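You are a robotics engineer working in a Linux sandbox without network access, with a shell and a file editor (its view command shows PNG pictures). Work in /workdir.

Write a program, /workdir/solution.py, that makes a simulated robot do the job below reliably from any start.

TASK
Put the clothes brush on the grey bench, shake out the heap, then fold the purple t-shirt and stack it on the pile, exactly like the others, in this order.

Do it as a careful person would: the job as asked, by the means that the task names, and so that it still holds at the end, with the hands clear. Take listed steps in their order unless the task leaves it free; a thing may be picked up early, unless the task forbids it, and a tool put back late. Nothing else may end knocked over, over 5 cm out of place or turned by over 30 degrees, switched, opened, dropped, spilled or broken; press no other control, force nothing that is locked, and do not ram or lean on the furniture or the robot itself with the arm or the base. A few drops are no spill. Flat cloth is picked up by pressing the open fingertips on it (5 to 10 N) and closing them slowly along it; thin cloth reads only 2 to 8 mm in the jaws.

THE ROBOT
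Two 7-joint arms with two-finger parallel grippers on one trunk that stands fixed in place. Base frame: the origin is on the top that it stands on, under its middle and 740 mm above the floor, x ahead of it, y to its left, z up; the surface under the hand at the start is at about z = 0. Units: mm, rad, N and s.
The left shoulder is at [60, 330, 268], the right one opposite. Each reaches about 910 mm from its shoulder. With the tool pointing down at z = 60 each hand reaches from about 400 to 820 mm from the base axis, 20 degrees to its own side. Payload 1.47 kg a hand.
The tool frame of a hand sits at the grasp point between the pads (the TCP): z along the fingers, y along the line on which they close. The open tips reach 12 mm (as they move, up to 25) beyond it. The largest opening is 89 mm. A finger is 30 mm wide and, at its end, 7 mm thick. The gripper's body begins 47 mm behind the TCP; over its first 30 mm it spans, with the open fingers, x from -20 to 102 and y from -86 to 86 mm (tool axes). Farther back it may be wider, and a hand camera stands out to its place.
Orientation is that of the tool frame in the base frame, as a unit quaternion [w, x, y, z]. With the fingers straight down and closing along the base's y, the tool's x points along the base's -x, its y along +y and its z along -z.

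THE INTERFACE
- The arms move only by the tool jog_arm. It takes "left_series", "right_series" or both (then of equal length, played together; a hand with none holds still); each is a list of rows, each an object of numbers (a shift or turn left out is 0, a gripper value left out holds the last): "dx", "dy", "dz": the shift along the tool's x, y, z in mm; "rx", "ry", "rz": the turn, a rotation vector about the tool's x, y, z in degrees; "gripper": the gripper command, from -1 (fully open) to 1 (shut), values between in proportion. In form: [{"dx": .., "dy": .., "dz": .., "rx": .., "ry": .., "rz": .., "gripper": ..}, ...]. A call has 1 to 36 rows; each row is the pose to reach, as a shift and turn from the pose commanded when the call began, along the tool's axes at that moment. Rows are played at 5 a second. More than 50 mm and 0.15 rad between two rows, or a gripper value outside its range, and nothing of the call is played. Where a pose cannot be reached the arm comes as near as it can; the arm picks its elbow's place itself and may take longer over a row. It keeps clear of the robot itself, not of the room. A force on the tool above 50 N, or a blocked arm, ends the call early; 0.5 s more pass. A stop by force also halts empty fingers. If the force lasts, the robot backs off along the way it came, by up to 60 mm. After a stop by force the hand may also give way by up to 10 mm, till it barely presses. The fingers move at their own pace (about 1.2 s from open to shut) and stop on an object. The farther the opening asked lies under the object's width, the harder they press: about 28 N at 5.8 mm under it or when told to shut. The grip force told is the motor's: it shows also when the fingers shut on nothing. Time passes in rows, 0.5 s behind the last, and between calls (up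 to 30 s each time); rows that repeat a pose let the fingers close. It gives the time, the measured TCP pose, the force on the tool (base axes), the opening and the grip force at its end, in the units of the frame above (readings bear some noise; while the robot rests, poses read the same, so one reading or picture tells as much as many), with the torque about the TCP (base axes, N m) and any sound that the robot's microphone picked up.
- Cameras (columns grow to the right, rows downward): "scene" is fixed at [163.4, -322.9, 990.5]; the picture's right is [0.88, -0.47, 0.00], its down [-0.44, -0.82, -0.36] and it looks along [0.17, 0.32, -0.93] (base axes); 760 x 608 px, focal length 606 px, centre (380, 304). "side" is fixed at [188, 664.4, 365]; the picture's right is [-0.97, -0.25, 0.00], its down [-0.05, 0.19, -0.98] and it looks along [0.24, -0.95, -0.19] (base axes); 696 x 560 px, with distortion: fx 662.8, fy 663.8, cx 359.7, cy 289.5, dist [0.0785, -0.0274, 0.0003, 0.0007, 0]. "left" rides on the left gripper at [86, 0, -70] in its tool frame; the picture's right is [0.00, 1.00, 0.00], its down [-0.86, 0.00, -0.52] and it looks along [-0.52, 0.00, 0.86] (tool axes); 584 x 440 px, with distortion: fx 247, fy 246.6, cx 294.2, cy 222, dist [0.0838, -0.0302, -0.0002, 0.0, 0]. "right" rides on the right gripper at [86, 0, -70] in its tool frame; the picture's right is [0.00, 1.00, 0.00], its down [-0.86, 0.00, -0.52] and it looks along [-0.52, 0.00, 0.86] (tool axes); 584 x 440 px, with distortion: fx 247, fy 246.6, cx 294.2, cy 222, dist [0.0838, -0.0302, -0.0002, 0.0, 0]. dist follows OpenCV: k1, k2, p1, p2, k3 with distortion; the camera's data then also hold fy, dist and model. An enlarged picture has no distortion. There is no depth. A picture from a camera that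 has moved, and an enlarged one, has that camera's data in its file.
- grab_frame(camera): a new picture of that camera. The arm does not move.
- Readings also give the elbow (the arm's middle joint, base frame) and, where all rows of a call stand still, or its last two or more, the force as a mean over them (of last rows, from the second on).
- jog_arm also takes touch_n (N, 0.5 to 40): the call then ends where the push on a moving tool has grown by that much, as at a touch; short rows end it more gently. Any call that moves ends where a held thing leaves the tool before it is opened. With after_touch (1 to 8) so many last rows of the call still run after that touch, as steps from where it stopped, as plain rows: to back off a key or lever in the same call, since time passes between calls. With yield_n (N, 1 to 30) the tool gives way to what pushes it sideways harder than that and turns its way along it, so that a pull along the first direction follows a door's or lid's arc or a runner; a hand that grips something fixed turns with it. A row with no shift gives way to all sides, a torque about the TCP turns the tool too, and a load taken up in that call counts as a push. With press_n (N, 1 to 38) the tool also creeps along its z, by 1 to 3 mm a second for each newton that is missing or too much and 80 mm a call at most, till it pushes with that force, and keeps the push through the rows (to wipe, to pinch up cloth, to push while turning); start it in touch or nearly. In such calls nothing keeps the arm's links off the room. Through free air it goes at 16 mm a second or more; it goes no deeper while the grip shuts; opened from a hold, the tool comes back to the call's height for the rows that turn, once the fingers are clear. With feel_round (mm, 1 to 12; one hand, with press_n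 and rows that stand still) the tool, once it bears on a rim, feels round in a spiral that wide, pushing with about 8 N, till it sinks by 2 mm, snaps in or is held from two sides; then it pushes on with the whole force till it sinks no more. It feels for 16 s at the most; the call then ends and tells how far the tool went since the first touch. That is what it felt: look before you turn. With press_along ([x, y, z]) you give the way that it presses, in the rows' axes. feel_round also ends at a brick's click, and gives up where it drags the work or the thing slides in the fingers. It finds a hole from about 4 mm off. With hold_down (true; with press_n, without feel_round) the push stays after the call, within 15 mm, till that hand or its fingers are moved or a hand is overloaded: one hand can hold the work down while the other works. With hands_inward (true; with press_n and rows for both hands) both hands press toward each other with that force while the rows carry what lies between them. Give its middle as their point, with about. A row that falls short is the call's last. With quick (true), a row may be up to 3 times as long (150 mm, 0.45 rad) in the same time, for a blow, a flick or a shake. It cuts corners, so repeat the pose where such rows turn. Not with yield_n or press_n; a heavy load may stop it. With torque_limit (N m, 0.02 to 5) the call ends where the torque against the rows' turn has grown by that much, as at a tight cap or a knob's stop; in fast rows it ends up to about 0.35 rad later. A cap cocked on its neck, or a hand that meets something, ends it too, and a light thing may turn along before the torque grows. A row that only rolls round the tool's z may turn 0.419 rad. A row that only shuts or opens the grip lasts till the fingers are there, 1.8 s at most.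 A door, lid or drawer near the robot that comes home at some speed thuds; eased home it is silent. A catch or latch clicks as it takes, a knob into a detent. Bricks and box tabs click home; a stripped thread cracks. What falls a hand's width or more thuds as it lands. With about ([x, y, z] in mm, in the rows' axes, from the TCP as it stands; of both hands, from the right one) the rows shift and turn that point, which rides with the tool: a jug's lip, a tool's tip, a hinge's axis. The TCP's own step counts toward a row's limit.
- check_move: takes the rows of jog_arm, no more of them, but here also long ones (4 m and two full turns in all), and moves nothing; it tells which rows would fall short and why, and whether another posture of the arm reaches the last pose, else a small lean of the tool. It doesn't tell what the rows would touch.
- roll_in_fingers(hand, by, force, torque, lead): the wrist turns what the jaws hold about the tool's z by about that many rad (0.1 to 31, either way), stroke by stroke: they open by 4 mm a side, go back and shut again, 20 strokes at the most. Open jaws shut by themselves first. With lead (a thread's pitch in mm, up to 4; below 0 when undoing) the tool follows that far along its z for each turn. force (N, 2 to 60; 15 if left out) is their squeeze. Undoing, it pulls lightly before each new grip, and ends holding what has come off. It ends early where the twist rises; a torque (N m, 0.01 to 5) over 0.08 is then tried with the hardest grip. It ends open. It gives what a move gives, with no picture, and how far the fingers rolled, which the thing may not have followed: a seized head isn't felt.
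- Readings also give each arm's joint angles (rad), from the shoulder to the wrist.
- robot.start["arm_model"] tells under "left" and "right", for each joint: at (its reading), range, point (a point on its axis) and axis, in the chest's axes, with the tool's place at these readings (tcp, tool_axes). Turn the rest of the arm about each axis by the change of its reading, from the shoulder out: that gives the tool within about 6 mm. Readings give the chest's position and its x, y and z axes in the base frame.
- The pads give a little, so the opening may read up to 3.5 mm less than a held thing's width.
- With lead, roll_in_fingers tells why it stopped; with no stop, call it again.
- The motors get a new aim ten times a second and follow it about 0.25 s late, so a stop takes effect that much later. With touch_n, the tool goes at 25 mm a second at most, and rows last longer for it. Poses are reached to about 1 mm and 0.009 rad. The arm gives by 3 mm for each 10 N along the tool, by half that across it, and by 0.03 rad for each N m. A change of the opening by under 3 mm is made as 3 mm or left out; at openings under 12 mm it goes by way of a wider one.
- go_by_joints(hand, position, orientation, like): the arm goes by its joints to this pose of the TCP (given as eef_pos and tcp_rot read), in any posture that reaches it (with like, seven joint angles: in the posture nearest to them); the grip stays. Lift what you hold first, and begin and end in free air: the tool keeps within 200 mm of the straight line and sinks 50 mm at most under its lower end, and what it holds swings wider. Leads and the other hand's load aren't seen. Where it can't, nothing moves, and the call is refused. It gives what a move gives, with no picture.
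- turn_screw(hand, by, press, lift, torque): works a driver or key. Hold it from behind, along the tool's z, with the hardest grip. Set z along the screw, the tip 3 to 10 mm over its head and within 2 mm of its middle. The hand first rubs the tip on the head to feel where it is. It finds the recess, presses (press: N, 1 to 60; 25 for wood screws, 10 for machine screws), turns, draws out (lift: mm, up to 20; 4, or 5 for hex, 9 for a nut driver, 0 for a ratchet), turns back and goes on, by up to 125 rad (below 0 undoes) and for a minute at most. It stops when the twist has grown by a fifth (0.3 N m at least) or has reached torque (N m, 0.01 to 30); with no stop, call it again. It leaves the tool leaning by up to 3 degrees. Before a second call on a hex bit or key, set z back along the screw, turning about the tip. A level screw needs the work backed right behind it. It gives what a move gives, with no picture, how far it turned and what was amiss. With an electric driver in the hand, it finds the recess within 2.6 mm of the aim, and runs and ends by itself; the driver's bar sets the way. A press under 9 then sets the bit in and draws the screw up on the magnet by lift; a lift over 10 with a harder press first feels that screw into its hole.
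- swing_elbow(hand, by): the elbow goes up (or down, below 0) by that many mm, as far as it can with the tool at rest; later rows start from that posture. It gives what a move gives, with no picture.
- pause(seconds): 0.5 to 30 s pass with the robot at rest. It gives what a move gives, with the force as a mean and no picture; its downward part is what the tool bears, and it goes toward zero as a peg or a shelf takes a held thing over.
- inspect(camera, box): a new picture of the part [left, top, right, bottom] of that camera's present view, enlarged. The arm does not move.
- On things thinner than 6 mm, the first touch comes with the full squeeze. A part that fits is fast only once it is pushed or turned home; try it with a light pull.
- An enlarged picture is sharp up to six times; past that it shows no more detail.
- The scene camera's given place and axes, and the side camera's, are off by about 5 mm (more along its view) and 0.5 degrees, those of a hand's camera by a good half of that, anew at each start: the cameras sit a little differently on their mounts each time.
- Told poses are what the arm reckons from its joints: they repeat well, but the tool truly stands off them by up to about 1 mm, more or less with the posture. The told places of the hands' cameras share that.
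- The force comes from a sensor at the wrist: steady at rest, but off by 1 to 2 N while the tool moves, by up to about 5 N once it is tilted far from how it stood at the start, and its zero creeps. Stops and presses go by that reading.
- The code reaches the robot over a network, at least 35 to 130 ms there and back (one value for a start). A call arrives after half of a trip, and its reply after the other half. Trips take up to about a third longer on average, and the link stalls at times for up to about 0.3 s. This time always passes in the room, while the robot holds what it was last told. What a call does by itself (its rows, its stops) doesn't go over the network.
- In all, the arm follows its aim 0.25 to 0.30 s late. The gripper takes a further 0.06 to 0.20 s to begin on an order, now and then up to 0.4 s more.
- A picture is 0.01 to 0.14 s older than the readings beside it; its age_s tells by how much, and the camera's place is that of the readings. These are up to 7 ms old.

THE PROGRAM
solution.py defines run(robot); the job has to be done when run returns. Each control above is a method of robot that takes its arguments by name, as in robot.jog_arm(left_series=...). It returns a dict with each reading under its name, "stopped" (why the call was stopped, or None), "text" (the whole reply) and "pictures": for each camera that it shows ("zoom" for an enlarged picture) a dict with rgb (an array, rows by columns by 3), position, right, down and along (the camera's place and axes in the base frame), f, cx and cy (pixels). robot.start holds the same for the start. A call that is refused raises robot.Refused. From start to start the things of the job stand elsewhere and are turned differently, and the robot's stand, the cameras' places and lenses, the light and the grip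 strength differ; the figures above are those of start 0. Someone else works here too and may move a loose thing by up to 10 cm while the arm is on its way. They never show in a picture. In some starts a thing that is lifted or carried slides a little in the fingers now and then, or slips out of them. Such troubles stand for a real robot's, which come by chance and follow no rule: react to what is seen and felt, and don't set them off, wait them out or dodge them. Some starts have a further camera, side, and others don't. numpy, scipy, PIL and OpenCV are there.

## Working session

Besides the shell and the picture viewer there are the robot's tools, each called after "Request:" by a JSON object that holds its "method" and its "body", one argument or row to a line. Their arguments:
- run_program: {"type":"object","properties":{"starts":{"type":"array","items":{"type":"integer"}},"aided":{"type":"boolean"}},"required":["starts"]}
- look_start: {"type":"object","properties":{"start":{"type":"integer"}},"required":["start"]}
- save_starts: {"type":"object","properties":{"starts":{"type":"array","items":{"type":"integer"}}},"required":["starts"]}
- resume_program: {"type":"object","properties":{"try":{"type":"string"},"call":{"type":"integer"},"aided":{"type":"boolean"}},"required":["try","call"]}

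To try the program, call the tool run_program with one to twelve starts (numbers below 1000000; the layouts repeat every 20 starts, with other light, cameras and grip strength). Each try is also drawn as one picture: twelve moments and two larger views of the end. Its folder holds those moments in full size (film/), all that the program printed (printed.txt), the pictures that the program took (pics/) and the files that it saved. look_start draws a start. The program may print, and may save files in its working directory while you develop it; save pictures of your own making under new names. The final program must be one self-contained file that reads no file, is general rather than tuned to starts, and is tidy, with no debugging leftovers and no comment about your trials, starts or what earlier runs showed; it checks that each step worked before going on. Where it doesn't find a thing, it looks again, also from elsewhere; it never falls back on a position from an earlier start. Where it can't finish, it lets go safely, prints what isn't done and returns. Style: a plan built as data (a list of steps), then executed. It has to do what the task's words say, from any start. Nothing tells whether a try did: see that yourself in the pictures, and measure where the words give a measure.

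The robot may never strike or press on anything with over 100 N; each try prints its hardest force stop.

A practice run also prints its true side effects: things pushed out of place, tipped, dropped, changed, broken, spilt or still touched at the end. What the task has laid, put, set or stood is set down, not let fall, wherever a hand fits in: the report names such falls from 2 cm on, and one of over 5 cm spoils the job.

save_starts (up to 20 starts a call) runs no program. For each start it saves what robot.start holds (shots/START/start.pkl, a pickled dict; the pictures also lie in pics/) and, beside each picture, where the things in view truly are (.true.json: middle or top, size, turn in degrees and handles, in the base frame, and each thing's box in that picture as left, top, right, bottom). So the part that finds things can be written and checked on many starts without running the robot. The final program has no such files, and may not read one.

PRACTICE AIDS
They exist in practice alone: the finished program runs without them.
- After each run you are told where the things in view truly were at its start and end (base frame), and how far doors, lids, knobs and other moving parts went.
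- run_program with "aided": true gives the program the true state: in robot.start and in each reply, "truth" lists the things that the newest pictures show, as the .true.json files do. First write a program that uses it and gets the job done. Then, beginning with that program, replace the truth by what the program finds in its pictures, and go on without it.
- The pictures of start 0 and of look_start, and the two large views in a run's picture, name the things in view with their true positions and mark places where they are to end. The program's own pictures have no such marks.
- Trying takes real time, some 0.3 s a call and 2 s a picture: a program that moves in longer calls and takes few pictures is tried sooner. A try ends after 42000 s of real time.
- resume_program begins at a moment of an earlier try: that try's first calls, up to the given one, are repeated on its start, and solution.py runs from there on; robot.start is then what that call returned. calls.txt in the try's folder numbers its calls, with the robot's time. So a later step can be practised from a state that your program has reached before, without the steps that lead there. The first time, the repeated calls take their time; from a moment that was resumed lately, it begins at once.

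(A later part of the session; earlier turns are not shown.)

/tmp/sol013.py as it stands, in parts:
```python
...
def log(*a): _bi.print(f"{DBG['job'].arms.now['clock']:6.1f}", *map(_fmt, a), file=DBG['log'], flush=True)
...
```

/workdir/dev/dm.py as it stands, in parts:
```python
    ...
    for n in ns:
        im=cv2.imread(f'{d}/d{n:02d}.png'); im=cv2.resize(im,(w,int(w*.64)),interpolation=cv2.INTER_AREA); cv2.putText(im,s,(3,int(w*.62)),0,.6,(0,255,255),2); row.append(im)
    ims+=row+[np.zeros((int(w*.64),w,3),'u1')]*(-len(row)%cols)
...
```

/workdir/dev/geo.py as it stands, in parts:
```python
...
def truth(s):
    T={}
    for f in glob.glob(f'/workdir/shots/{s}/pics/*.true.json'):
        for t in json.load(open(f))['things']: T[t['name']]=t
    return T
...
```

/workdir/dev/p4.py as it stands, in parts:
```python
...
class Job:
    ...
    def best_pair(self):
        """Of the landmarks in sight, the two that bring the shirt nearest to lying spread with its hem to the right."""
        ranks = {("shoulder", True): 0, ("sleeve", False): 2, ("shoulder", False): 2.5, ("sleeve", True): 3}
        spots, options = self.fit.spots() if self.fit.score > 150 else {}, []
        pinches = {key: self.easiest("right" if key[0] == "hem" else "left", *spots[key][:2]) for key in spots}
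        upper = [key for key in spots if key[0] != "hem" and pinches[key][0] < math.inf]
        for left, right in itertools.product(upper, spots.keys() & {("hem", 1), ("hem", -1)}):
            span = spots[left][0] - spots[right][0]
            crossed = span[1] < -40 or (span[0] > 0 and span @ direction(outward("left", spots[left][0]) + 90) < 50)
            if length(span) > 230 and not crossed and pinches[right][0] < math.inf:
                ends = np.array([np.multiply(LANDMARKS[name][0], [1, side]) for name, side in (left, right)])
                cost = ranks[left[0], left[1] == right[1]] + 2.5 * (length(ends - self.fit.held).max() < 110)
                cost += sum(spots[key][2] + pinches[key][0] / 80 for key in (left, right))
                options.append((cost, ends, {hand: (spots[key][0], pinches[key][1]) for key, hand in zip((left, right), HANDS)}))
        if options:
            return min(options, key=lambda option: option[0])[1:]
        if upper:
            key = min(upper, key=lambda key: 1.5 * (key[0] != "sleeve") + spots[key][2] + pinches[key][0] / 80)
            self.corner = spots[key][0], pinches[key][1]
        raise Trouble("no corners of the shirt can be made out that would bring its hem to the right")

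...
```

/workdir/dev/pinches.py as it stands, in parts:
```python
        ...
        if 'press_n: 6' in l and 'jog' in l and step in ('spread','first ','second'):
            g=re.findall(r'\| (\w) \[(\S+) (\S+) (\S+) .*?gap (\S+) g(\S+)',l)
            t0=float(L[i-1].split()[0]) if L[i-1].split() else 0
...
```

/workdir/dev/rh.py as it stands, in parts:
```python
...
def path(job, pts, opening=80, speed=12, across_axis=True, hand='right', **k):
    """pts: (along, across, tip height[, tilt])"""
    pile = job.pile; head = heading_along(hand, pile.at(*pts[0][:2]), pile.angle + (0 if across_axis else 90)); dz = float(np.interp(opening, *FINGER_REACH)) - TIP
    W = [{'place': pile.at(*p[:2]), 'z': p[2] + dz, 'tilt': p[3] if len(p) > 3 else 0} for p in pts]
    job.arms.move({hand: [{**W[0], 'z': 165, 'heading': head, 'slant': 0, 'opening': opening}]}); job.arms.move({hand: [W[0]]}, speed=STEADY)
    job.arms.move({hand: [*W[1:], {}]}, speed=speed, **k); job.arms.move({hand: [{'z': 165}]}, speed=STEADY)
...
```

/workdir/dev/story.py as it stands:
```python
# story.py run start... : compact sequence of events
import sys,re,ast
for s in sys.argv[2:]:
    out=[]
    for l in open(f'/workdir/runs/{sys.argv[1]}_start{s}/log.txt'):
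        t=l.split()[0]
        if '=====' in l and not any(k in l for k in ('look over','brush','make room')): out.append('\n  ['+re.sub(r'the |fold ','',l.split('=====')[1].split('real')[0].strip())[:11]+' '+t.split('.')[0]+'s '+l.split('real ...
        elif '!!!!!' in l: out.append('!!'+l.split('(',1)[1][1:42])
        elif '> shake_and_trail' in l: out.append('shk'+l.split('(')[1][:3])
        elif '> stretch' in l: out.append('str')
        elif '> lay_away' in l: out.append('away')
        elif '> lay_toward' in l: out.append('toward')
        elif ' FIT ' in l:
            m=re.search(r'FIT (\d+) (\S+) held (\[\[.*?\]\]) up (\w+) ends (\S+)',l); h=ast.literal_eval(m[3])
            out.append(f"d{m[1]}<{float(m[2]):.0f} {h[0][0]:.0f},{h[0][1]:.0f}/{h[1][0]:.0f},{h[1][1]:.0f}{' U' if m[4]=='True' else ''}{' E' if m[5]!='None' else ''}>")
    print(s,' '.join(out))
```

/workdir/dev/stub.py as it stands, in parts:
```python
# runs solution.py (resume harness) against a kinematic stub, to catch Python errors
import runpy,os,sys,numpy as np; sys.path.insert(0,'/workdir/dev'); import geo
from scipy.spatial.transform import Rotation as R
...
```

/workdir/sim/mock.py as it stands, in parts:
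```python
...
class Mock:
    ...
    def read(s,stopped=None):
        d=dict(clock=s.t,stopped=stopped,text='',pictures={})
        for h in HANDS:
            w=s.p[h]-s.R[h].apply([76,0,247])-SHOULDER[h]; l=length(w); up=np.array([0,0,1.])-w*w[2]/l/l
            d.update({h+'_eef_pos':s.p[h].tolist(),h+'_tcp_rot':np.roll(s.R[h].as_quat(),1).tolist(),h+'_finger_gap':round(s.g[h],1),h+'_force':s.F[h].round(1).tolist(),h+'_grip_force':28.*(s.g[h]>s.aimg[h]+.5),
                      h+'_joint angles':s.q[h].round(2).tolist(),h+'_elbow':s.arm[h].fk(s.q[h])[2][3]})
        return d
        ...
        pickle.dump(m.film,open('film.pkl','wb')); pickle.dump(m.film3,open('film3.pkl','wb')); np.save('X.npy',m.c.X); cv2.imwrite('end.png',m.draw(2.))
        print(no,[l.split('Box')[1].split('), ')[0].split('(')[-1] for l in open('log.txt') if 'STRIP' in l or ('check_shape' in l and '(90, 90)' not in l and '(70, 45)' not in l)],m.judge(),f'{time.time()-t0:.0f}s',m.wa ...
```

View /tmp/m.png

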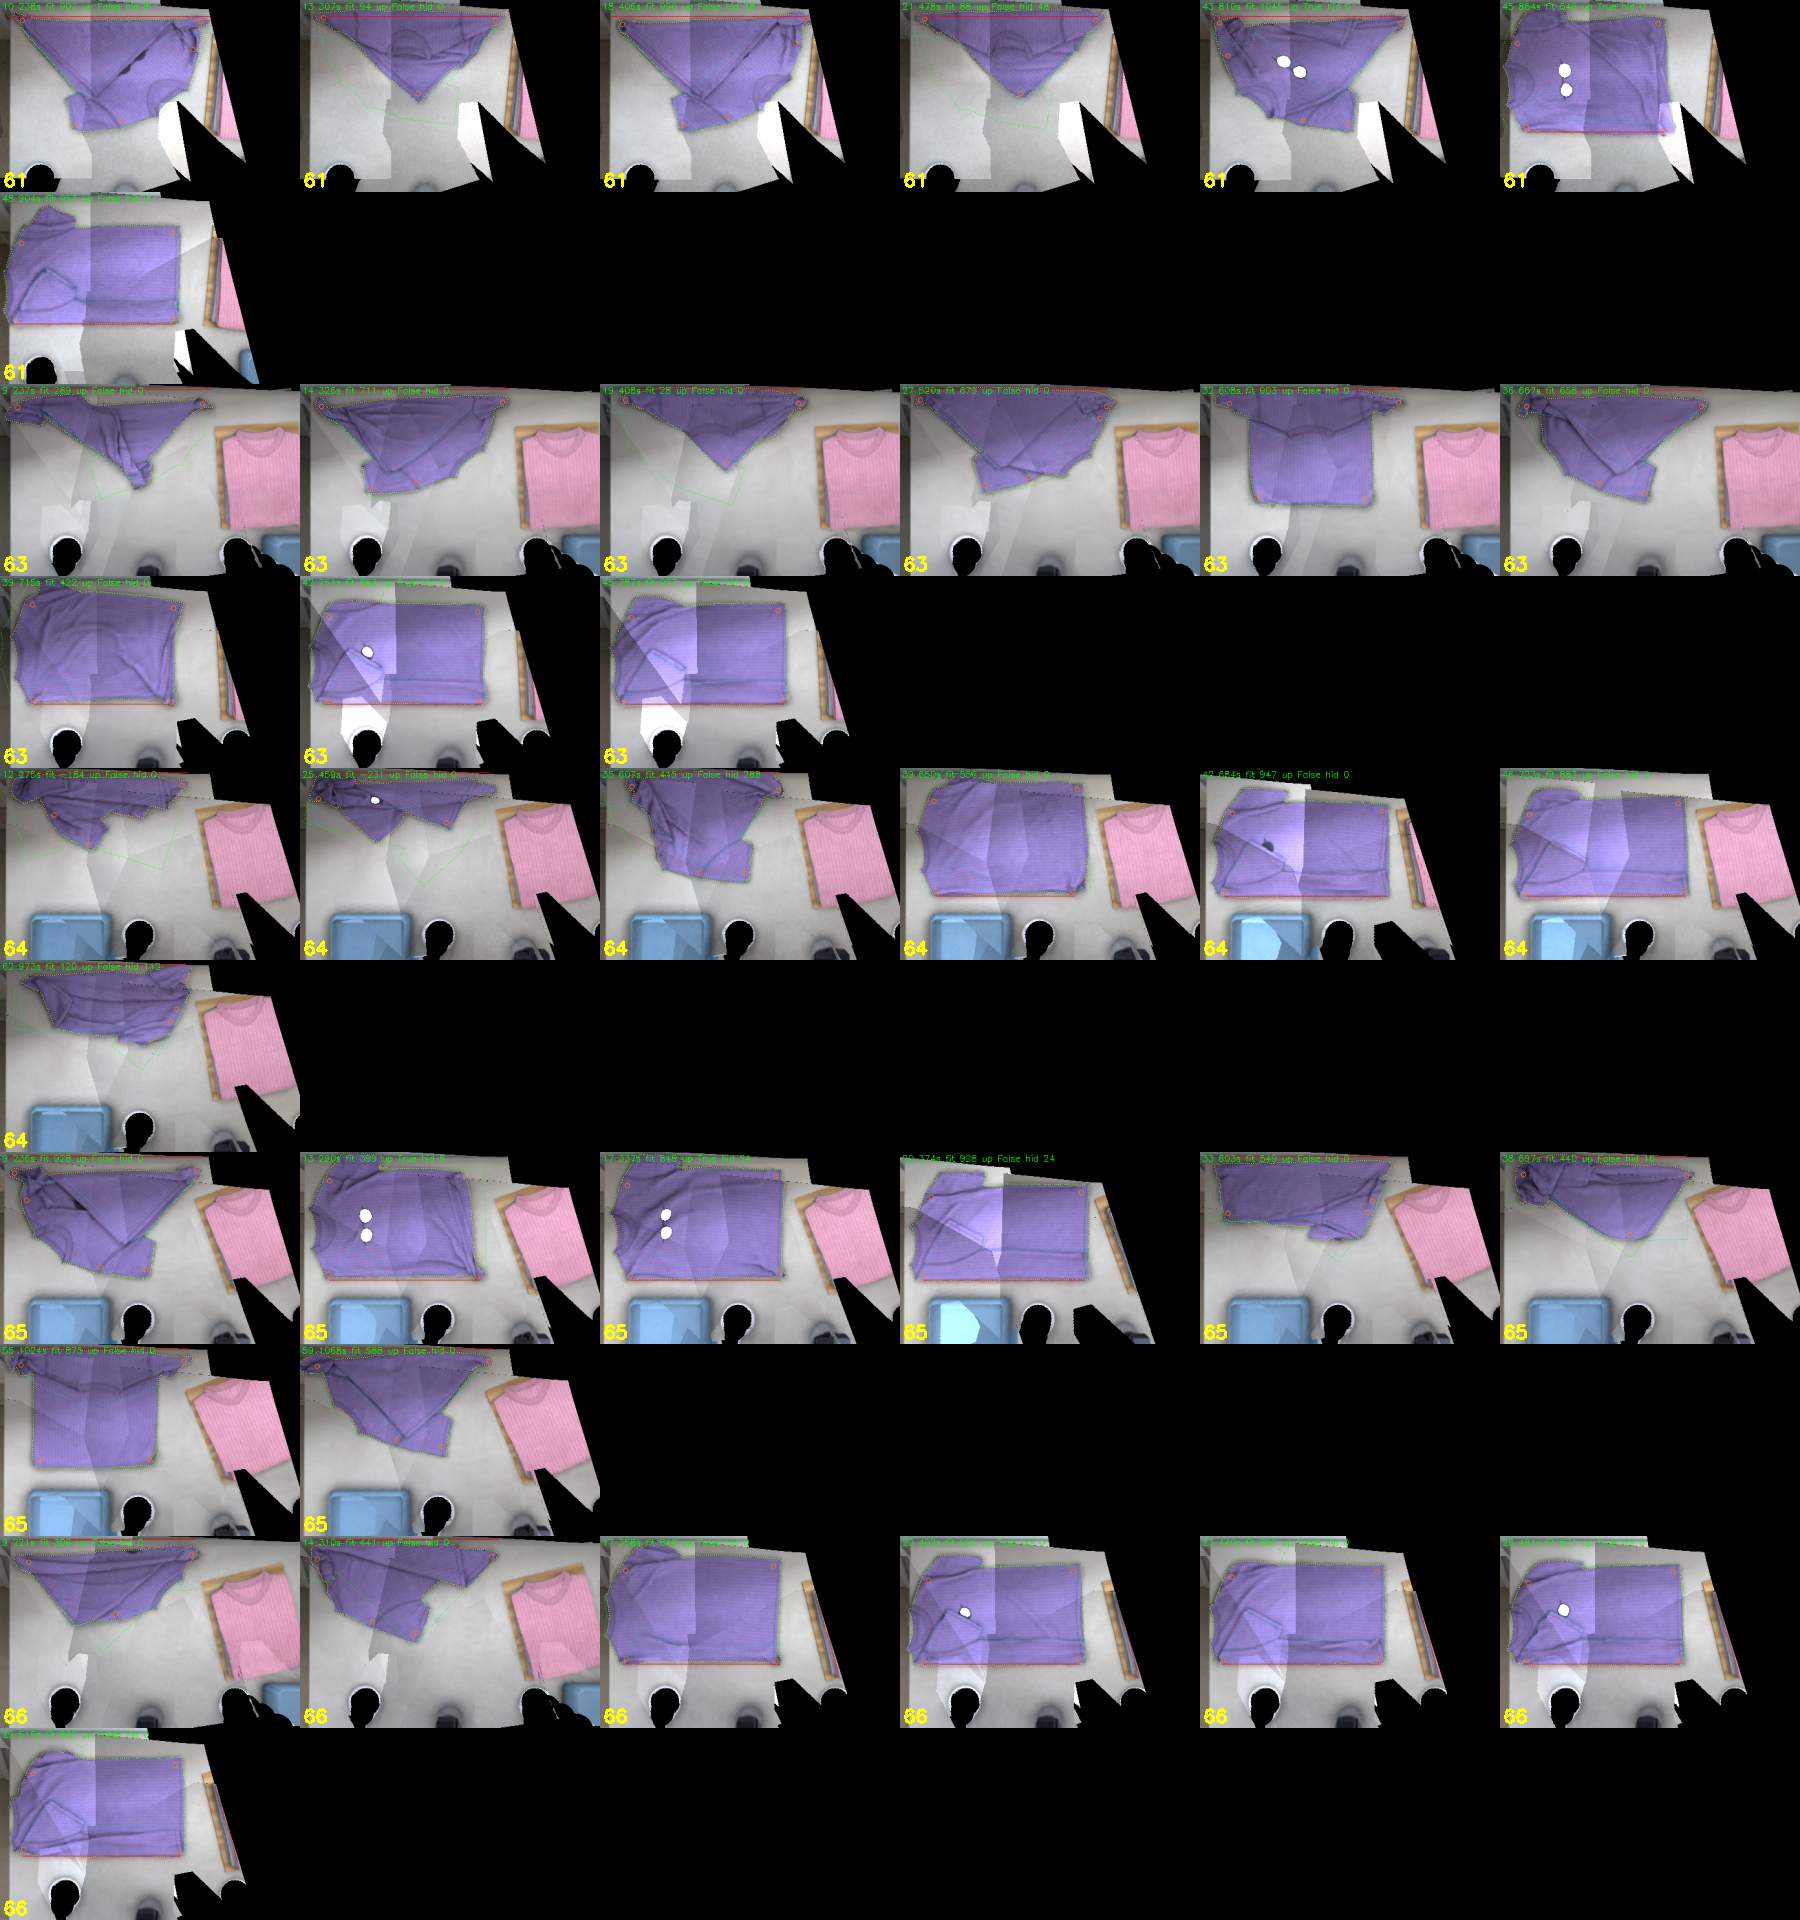

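```bash
cd /workdir && sed -i "s/t=l.split()\[0\]/t=(l.split() or [''])[0]/" dev/story.py && cat > dev/dt.py <<'E'
# dt.py run cols start:dN ... : ortho pictures with the true corners
import sys,re,ast,cv2,numpy as np
sys.path.insert(0,'/workdir/dev'); import geo
ims=[]
for a in sys.argv[3:]:
    s,n=a.split(':'); d=f'/workdir/runs/{sys.argv[1]}_start{s}'; im=cv2.imread(f'{d}/d{int(n):02d}.png'); cx,cy=geo.truth(int(s)%20)['grey bench']['top'][:2]; tr=None
    for l in open(d+'/log.txt'):
        if 'TRUE {' in l: tr=l
        if f' FIT {n} ' in l: break
    k=1.3; im=cv2.resize(im,None,fx=k,fy=k,interpolation=cv2.INTER_CUBIC)[:340,:580].copy()
    if tr:
        P=ast.literal_eval(re.search(r'own_corners: (\[\[.*?\]\])',tr)[1])+[ast.literal_eval(re.search(r'neck: (\[.*?\])',tr)[1])]
        for p,t in zip(P,'HhSsN'): cv2.putText(im,t,(int((cy+730-p[1])/2.5*k)-4,int((cx+410-p[0])/2.5*k)+5),0,.55,(0,0,255),2)
    cv2.putText(im,a,(3,330),0,.6,(0,255,255),2); ims.append(im)
c=int(sys.argv[2]); ims+=[0*ims[0]]*(-len(ims)%c); cv2.imwrite('/tmp/m.png',np.vstack([np.hstack(ims[i:i+c]) for i in range(0,len(ims),c)]))
E
python3 dev/dt.py 017 3 61:10 61:13 61:21 63:9 63:14 63:19 64:12 64:25 64:62 65:33 65:38 66:9; python3 dev/story.py 017 64 65 66 70 | grep -v -E "take hem|hem over|check f|take fol|stack it|square|put tray|clear h" | sed 's/no corners of the shirt can be made out t/NOCORNER/' | tr -d '\n' | sed -E 's/ +/ /g; s/(6[1-6]|70) \[shake/\n\1 [shake/g'
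```

```text
64 !!the fingers did not close on the thing') [shake out h 94s 1m] shk740 shk840 shk840 str away [spread shir 266s 58m] d12<-184 37,47/645,-148> !!NOCORNER [shake out h 289s 59m] shk740 shk840 shk840 str away [spread shir 450s 100m] d25<-231 640,-34/14,120> !!NOCORNER [shake out h 471s 100m] shk740 shk840 str away [spread shir 598s 133m] d35<415 236,246/558,-218> str toward d39<556 68,-182/600,-202 E> [first side 650s 144m] str toward d42<947 34,-130/656,-117 E> str toward d46<883 35,-128/652,-146 E> [second side 723s 161m] [shake out h 798s 172m] shk740 !!what was held slipped out of the fingers' [shake out h 853s 176m] shk740 shk840 str away [spread shir 965s 196m] d62<120 628,-10/13,-49> !!NOCORNER [shake out h 987s 196m] shk740 shk840 !!row 1 steps farther than a row can; nothi [shake out h 1104s 213m] shk740
65 [shake out h 82s 1m] shk740 shk840 str away [spread shir 223s 36m] d9<928 154,358/645,-207> str toward d13<399 60,-185/636,-188 U> str toward d17<848 64,-190/654,-188 U E> [first side 337s 67m] str toward d20<928 29,-129/652,-126 E> [second side 374s 80m] [shake out h 458s 99m] !!the arm was stopped: stopped in row 2 (ri [shake out h 463s 99m] shk740 shk840 str away [spread shir 593s 132m] d33<549 631,-4/-9,-53> !!NOCORNER [shake out h 617s 132m] shk840 str away [spread shir 687s 154m] d38<440 95,178/600,-201> str !!what was held slipped out of the fingers' [shake out h 735s 164m] shk740 !!the place to pinch is out of reach') [shake out h 812s 173m] shk740 !!the place to pinch is out of reach') [shake out h 887s 181m] shk740 shk840 str away [spread shir 1014s 205m] d55<875 201,-287/207,366> str away d59<588 130,278/578,-236> str
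66 [shake out h 79s 1m] shk740 shk840 str away [spread shir 205s 36m] d9<306 590,289/104,-173> !!NOCORNER [shake out h 232s 36m] shk840 str away [spread shir 292s 62m] d14<441 117,206/623,-284> str toward d17<846 59,-183/666,-170 E> [first side 358s 78m] str toward d20<926 38,-121/642,-144 U E> str toward d23<894 34,-142/642,-143 E> str toward d26<871 38,-126/644,-143 U E> str toward d29<838 35,-125/638,-139 E> [second side 515s 120m] 
70 [shake out h 80s 1m] shk740 shk840 str away [spread shir 213s 32m] d9<585 211,343/690,-219> str toward d12<614 70,-183/622,-190 E> [first side 281s 54m] str toward d15<896 39,-136/648,-162 U E> str toward d18<870 30,-141/642,-156 E> str toward d21<807 37,-140/650,-146 U E> str toward d24<918 33,-159/648,-150 E> !!the first side does not fold') [spread shir 446s 96m] d27<886 33,-160/648,-149 E> [first side 454s 96m] str toward d30<855 37,-133/648,-152 U E> str toward d33<907 33,-138/643,-152 E> str toward d36<789 38,-119/640,-149 U E> str toward d39<798 39,-116/633,-154 E> [second side 603s 134m] 
```

View /tmp/m.png

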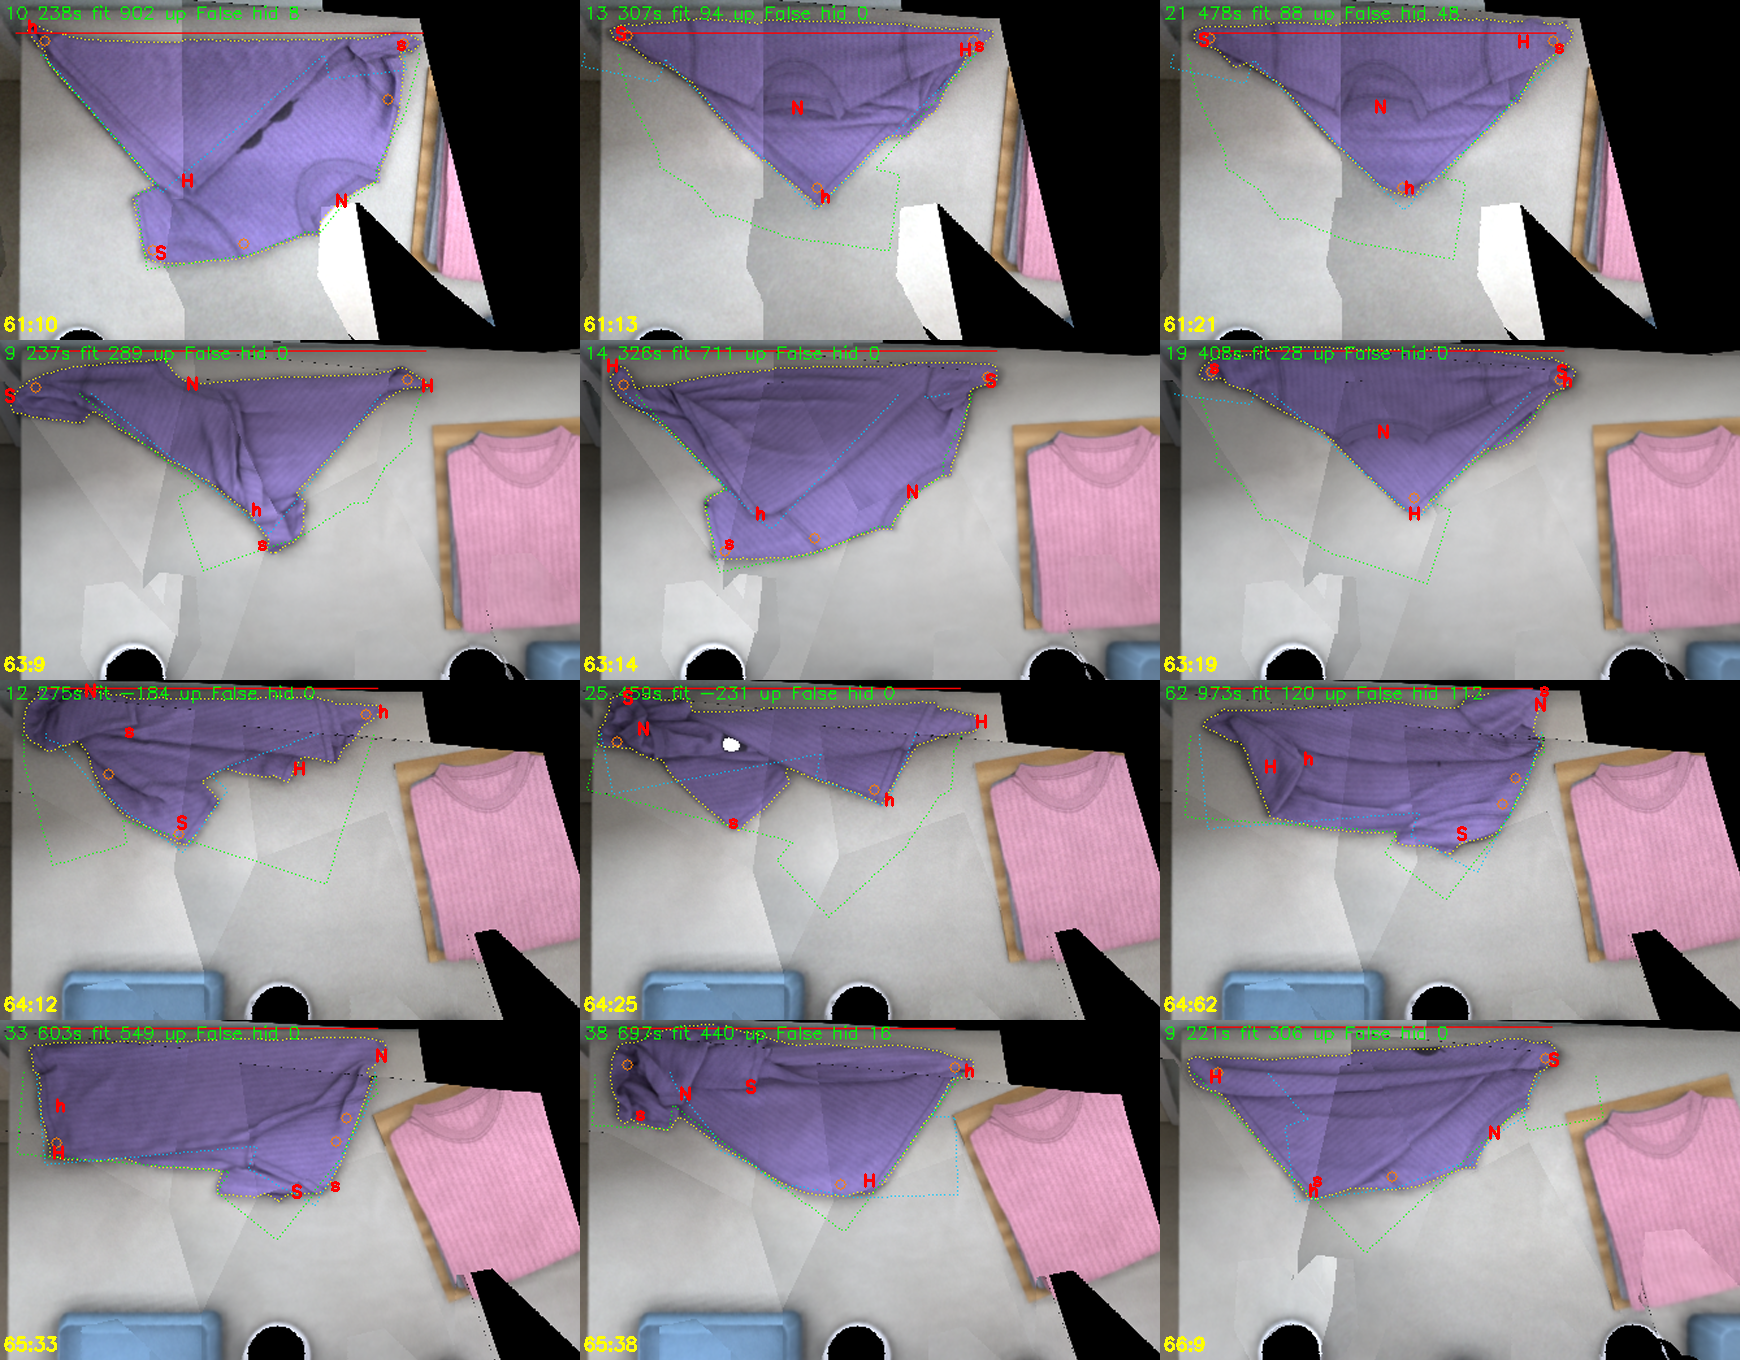

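```bash
cd /workdir && L=$(for f in runs/015_start*/log.txt; do s=${f#*start}; s=${s%/*}; awk -v s=$s '$2=="FIT" && $4<320 {print s":"$3}' $f; done); echo $L; for f in runs/015_start*/log.txt; do awk -v s=${f:14:2} '$2=="FIT" && $4<320 {print s, $0}' $f | cut -c1-200; done; python3 dev/dt.py 015 3 $L; cp /tmp/m.png /tmp/m1.png; python3 dev/dt.py 017 3 66:23 66:29 70:18 70:24 70:33 70:39
```

```text
44:26 44:36 47:12 49:17 56:21
44  486.7 FIT 26 276.5 held [[674.1, -243.5], [91.0, 206.3]] up False ends None ((hem, -1), (shoulder, 1))
44  650.5 FIT 36 177.9 held [[79.2, 264.5], [563.0, -239.1]] up False ends None ((hem, -1), (shoulder, 1), (shoulder, -1))
47  332.9 FIT 12 299.4 held [[367.3, -247.3], [581.3, 190.3]] up False ends None ((hem, 1), (shoulder, 1))
49  318.6 FIT 17 300.3 held [[113.7, -176.2], [635.7, -151.2]] up False ends [[524.0, 685.1], [508.4, 143.3]] ((hem, -1), (shoulder, 1), (shoulder, -1))
56  541.5 FIT 21 309.2 held [[51.1, -189.7], [635.7, -176.7]] up False ends None ((hem, -1), (shoulder, 1), (shoulder, -1))
```

View /tmp/m1.png

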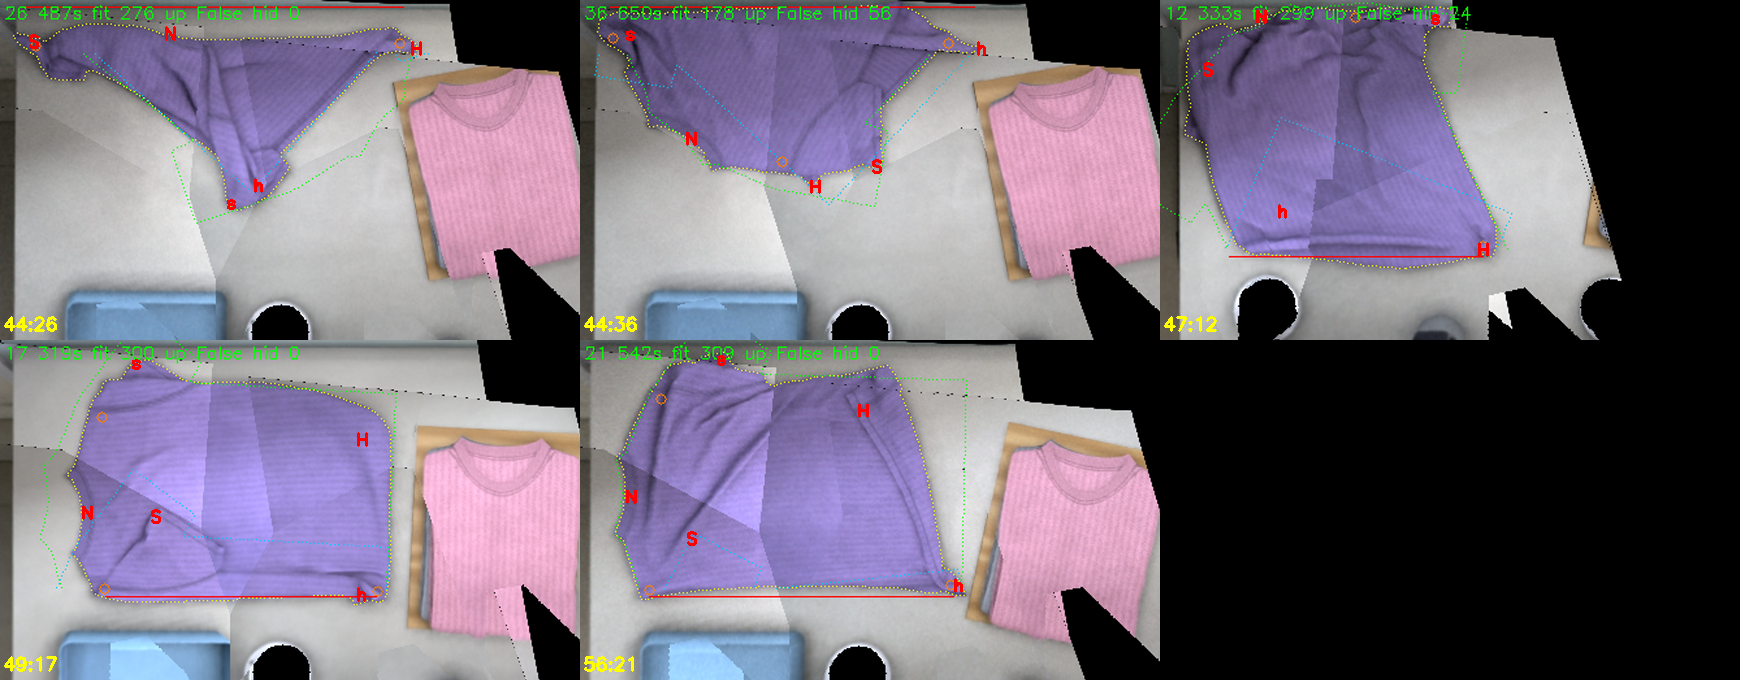

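View /tmp/m.png

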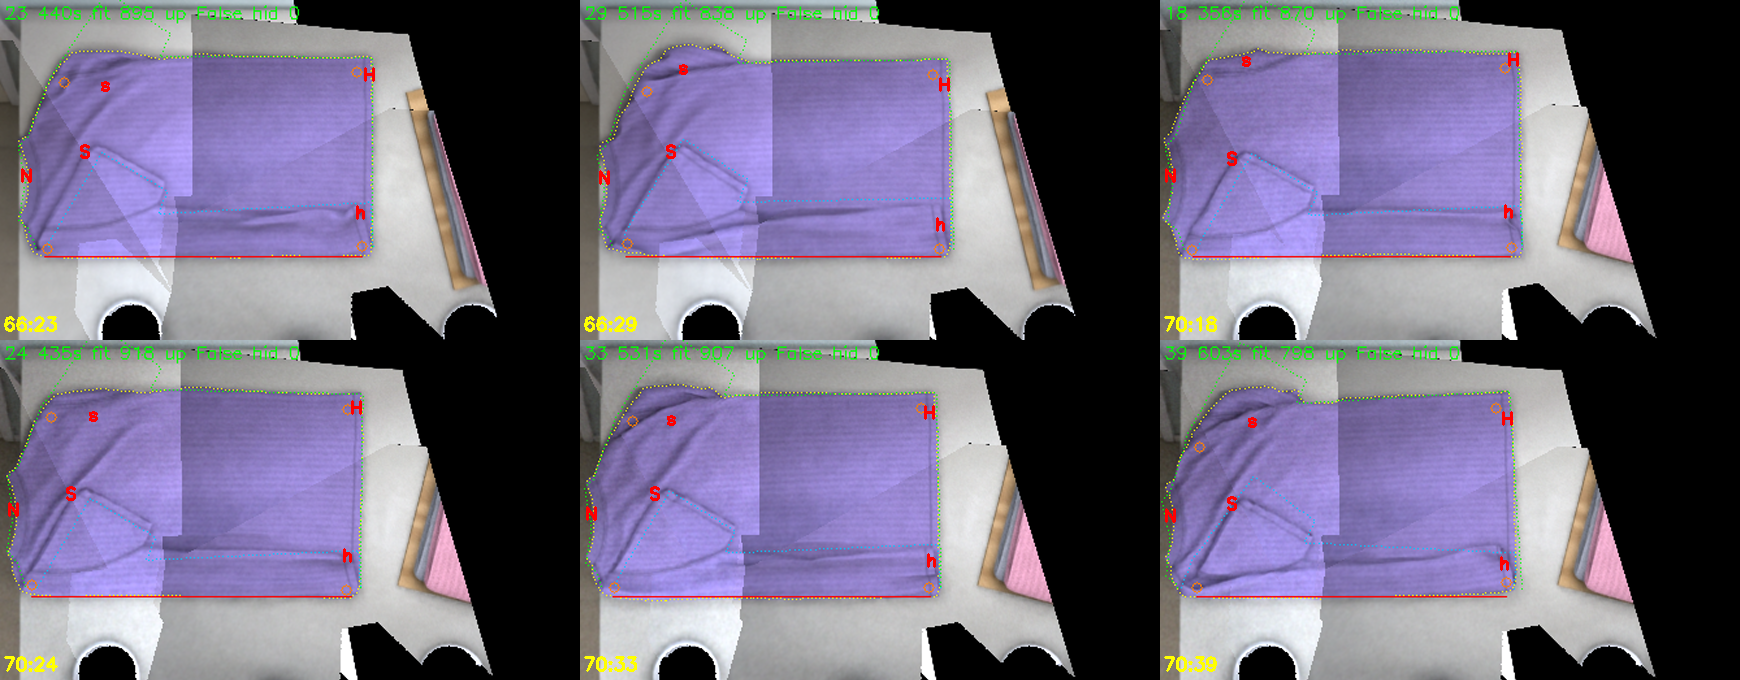

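```bash
cd /workdir && cat > dev/strips.py <<'E'
# strips.py run starts: before and after the second fold
import sys,re,ast,cv2,numpy as np,glob
sys.path.insert(0,'/workdir/dev'); import geo
ims=[]
for s in sys.argv[2:]:
    d=f'/workdir/runs/{sys.argv[1]}_start{s}'; cx,cy=geo.truth(int(s)%20)['grey bench']['top'][:2]; tr=None; L=open(d+'/log.txt').read().split('\n'); step=''
    def pic(n,tr,marks,txt):
        im=cv2.imread(f'{d}/d{n:02d}.png'); k=1.3; im=cv2.resize(im,None,fx=k,fy=k,interpolation=cv2.INTER_CUBIC); px=lambda p:(int((cy+730-p[1])/2.5*k),int((cx+410-p[0])/2.5*k))
        if tr:
            P=ast.literal_eval(re.search(r'own_corners: (\[\[.*?\]\])',tr)[1])+[ast.literal_eval(re.search(r'neck: (\[.*?\])',tr)[1])]
            for p,t in zip(P,'HhSsN'): cv2.putText(im,t,tuple(np.add(px(p),[-4,5]).tolist()),0,.45,(0,0,255),1)
        for m in marks: cv2.circle(im,px(m),4,(0,255,0),-1)
        im=im[:290,:440].copy(); cv2.putText(im,txt,(3,284),0,.5,(0,255,255),2); return im
    for l in L:
        if '=====' in l: step=l
        if 'TRUE {' in l: tr=l
        if ' FIT ' in l: n=int(l.split()[2]); tr0=tr
        if '> pinch' in l and 'second' in step: marks=[ast.literal_eval(x) for x in re.findall(r'\[.*?\]',l)]
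        if 'press_n' in l and 'second' in step: gaps=re.findall(r'gap (\S+)',l)
        if '> check_shape' in l and 'sides' in step and '(70, 45)' not in l:
            ims+=[pic(n,tr0,marks,f'{s} {gaps}'),pic(n+1,tr,[],re.search(r'\], (\(.*?\))',l)[1])]
ims+=[0*ims[0]]*(-len(ims)%4); cv2.imwrite('/tmp/m.png',np.vstack([np.hstack(ims[i:i+4]) for i in range(0,len(ims),4)]))
E
python3 dev/strips.py 017 60 61 63 64 65 66 68 70 71 74 78 79
```

```text
(no output)
```

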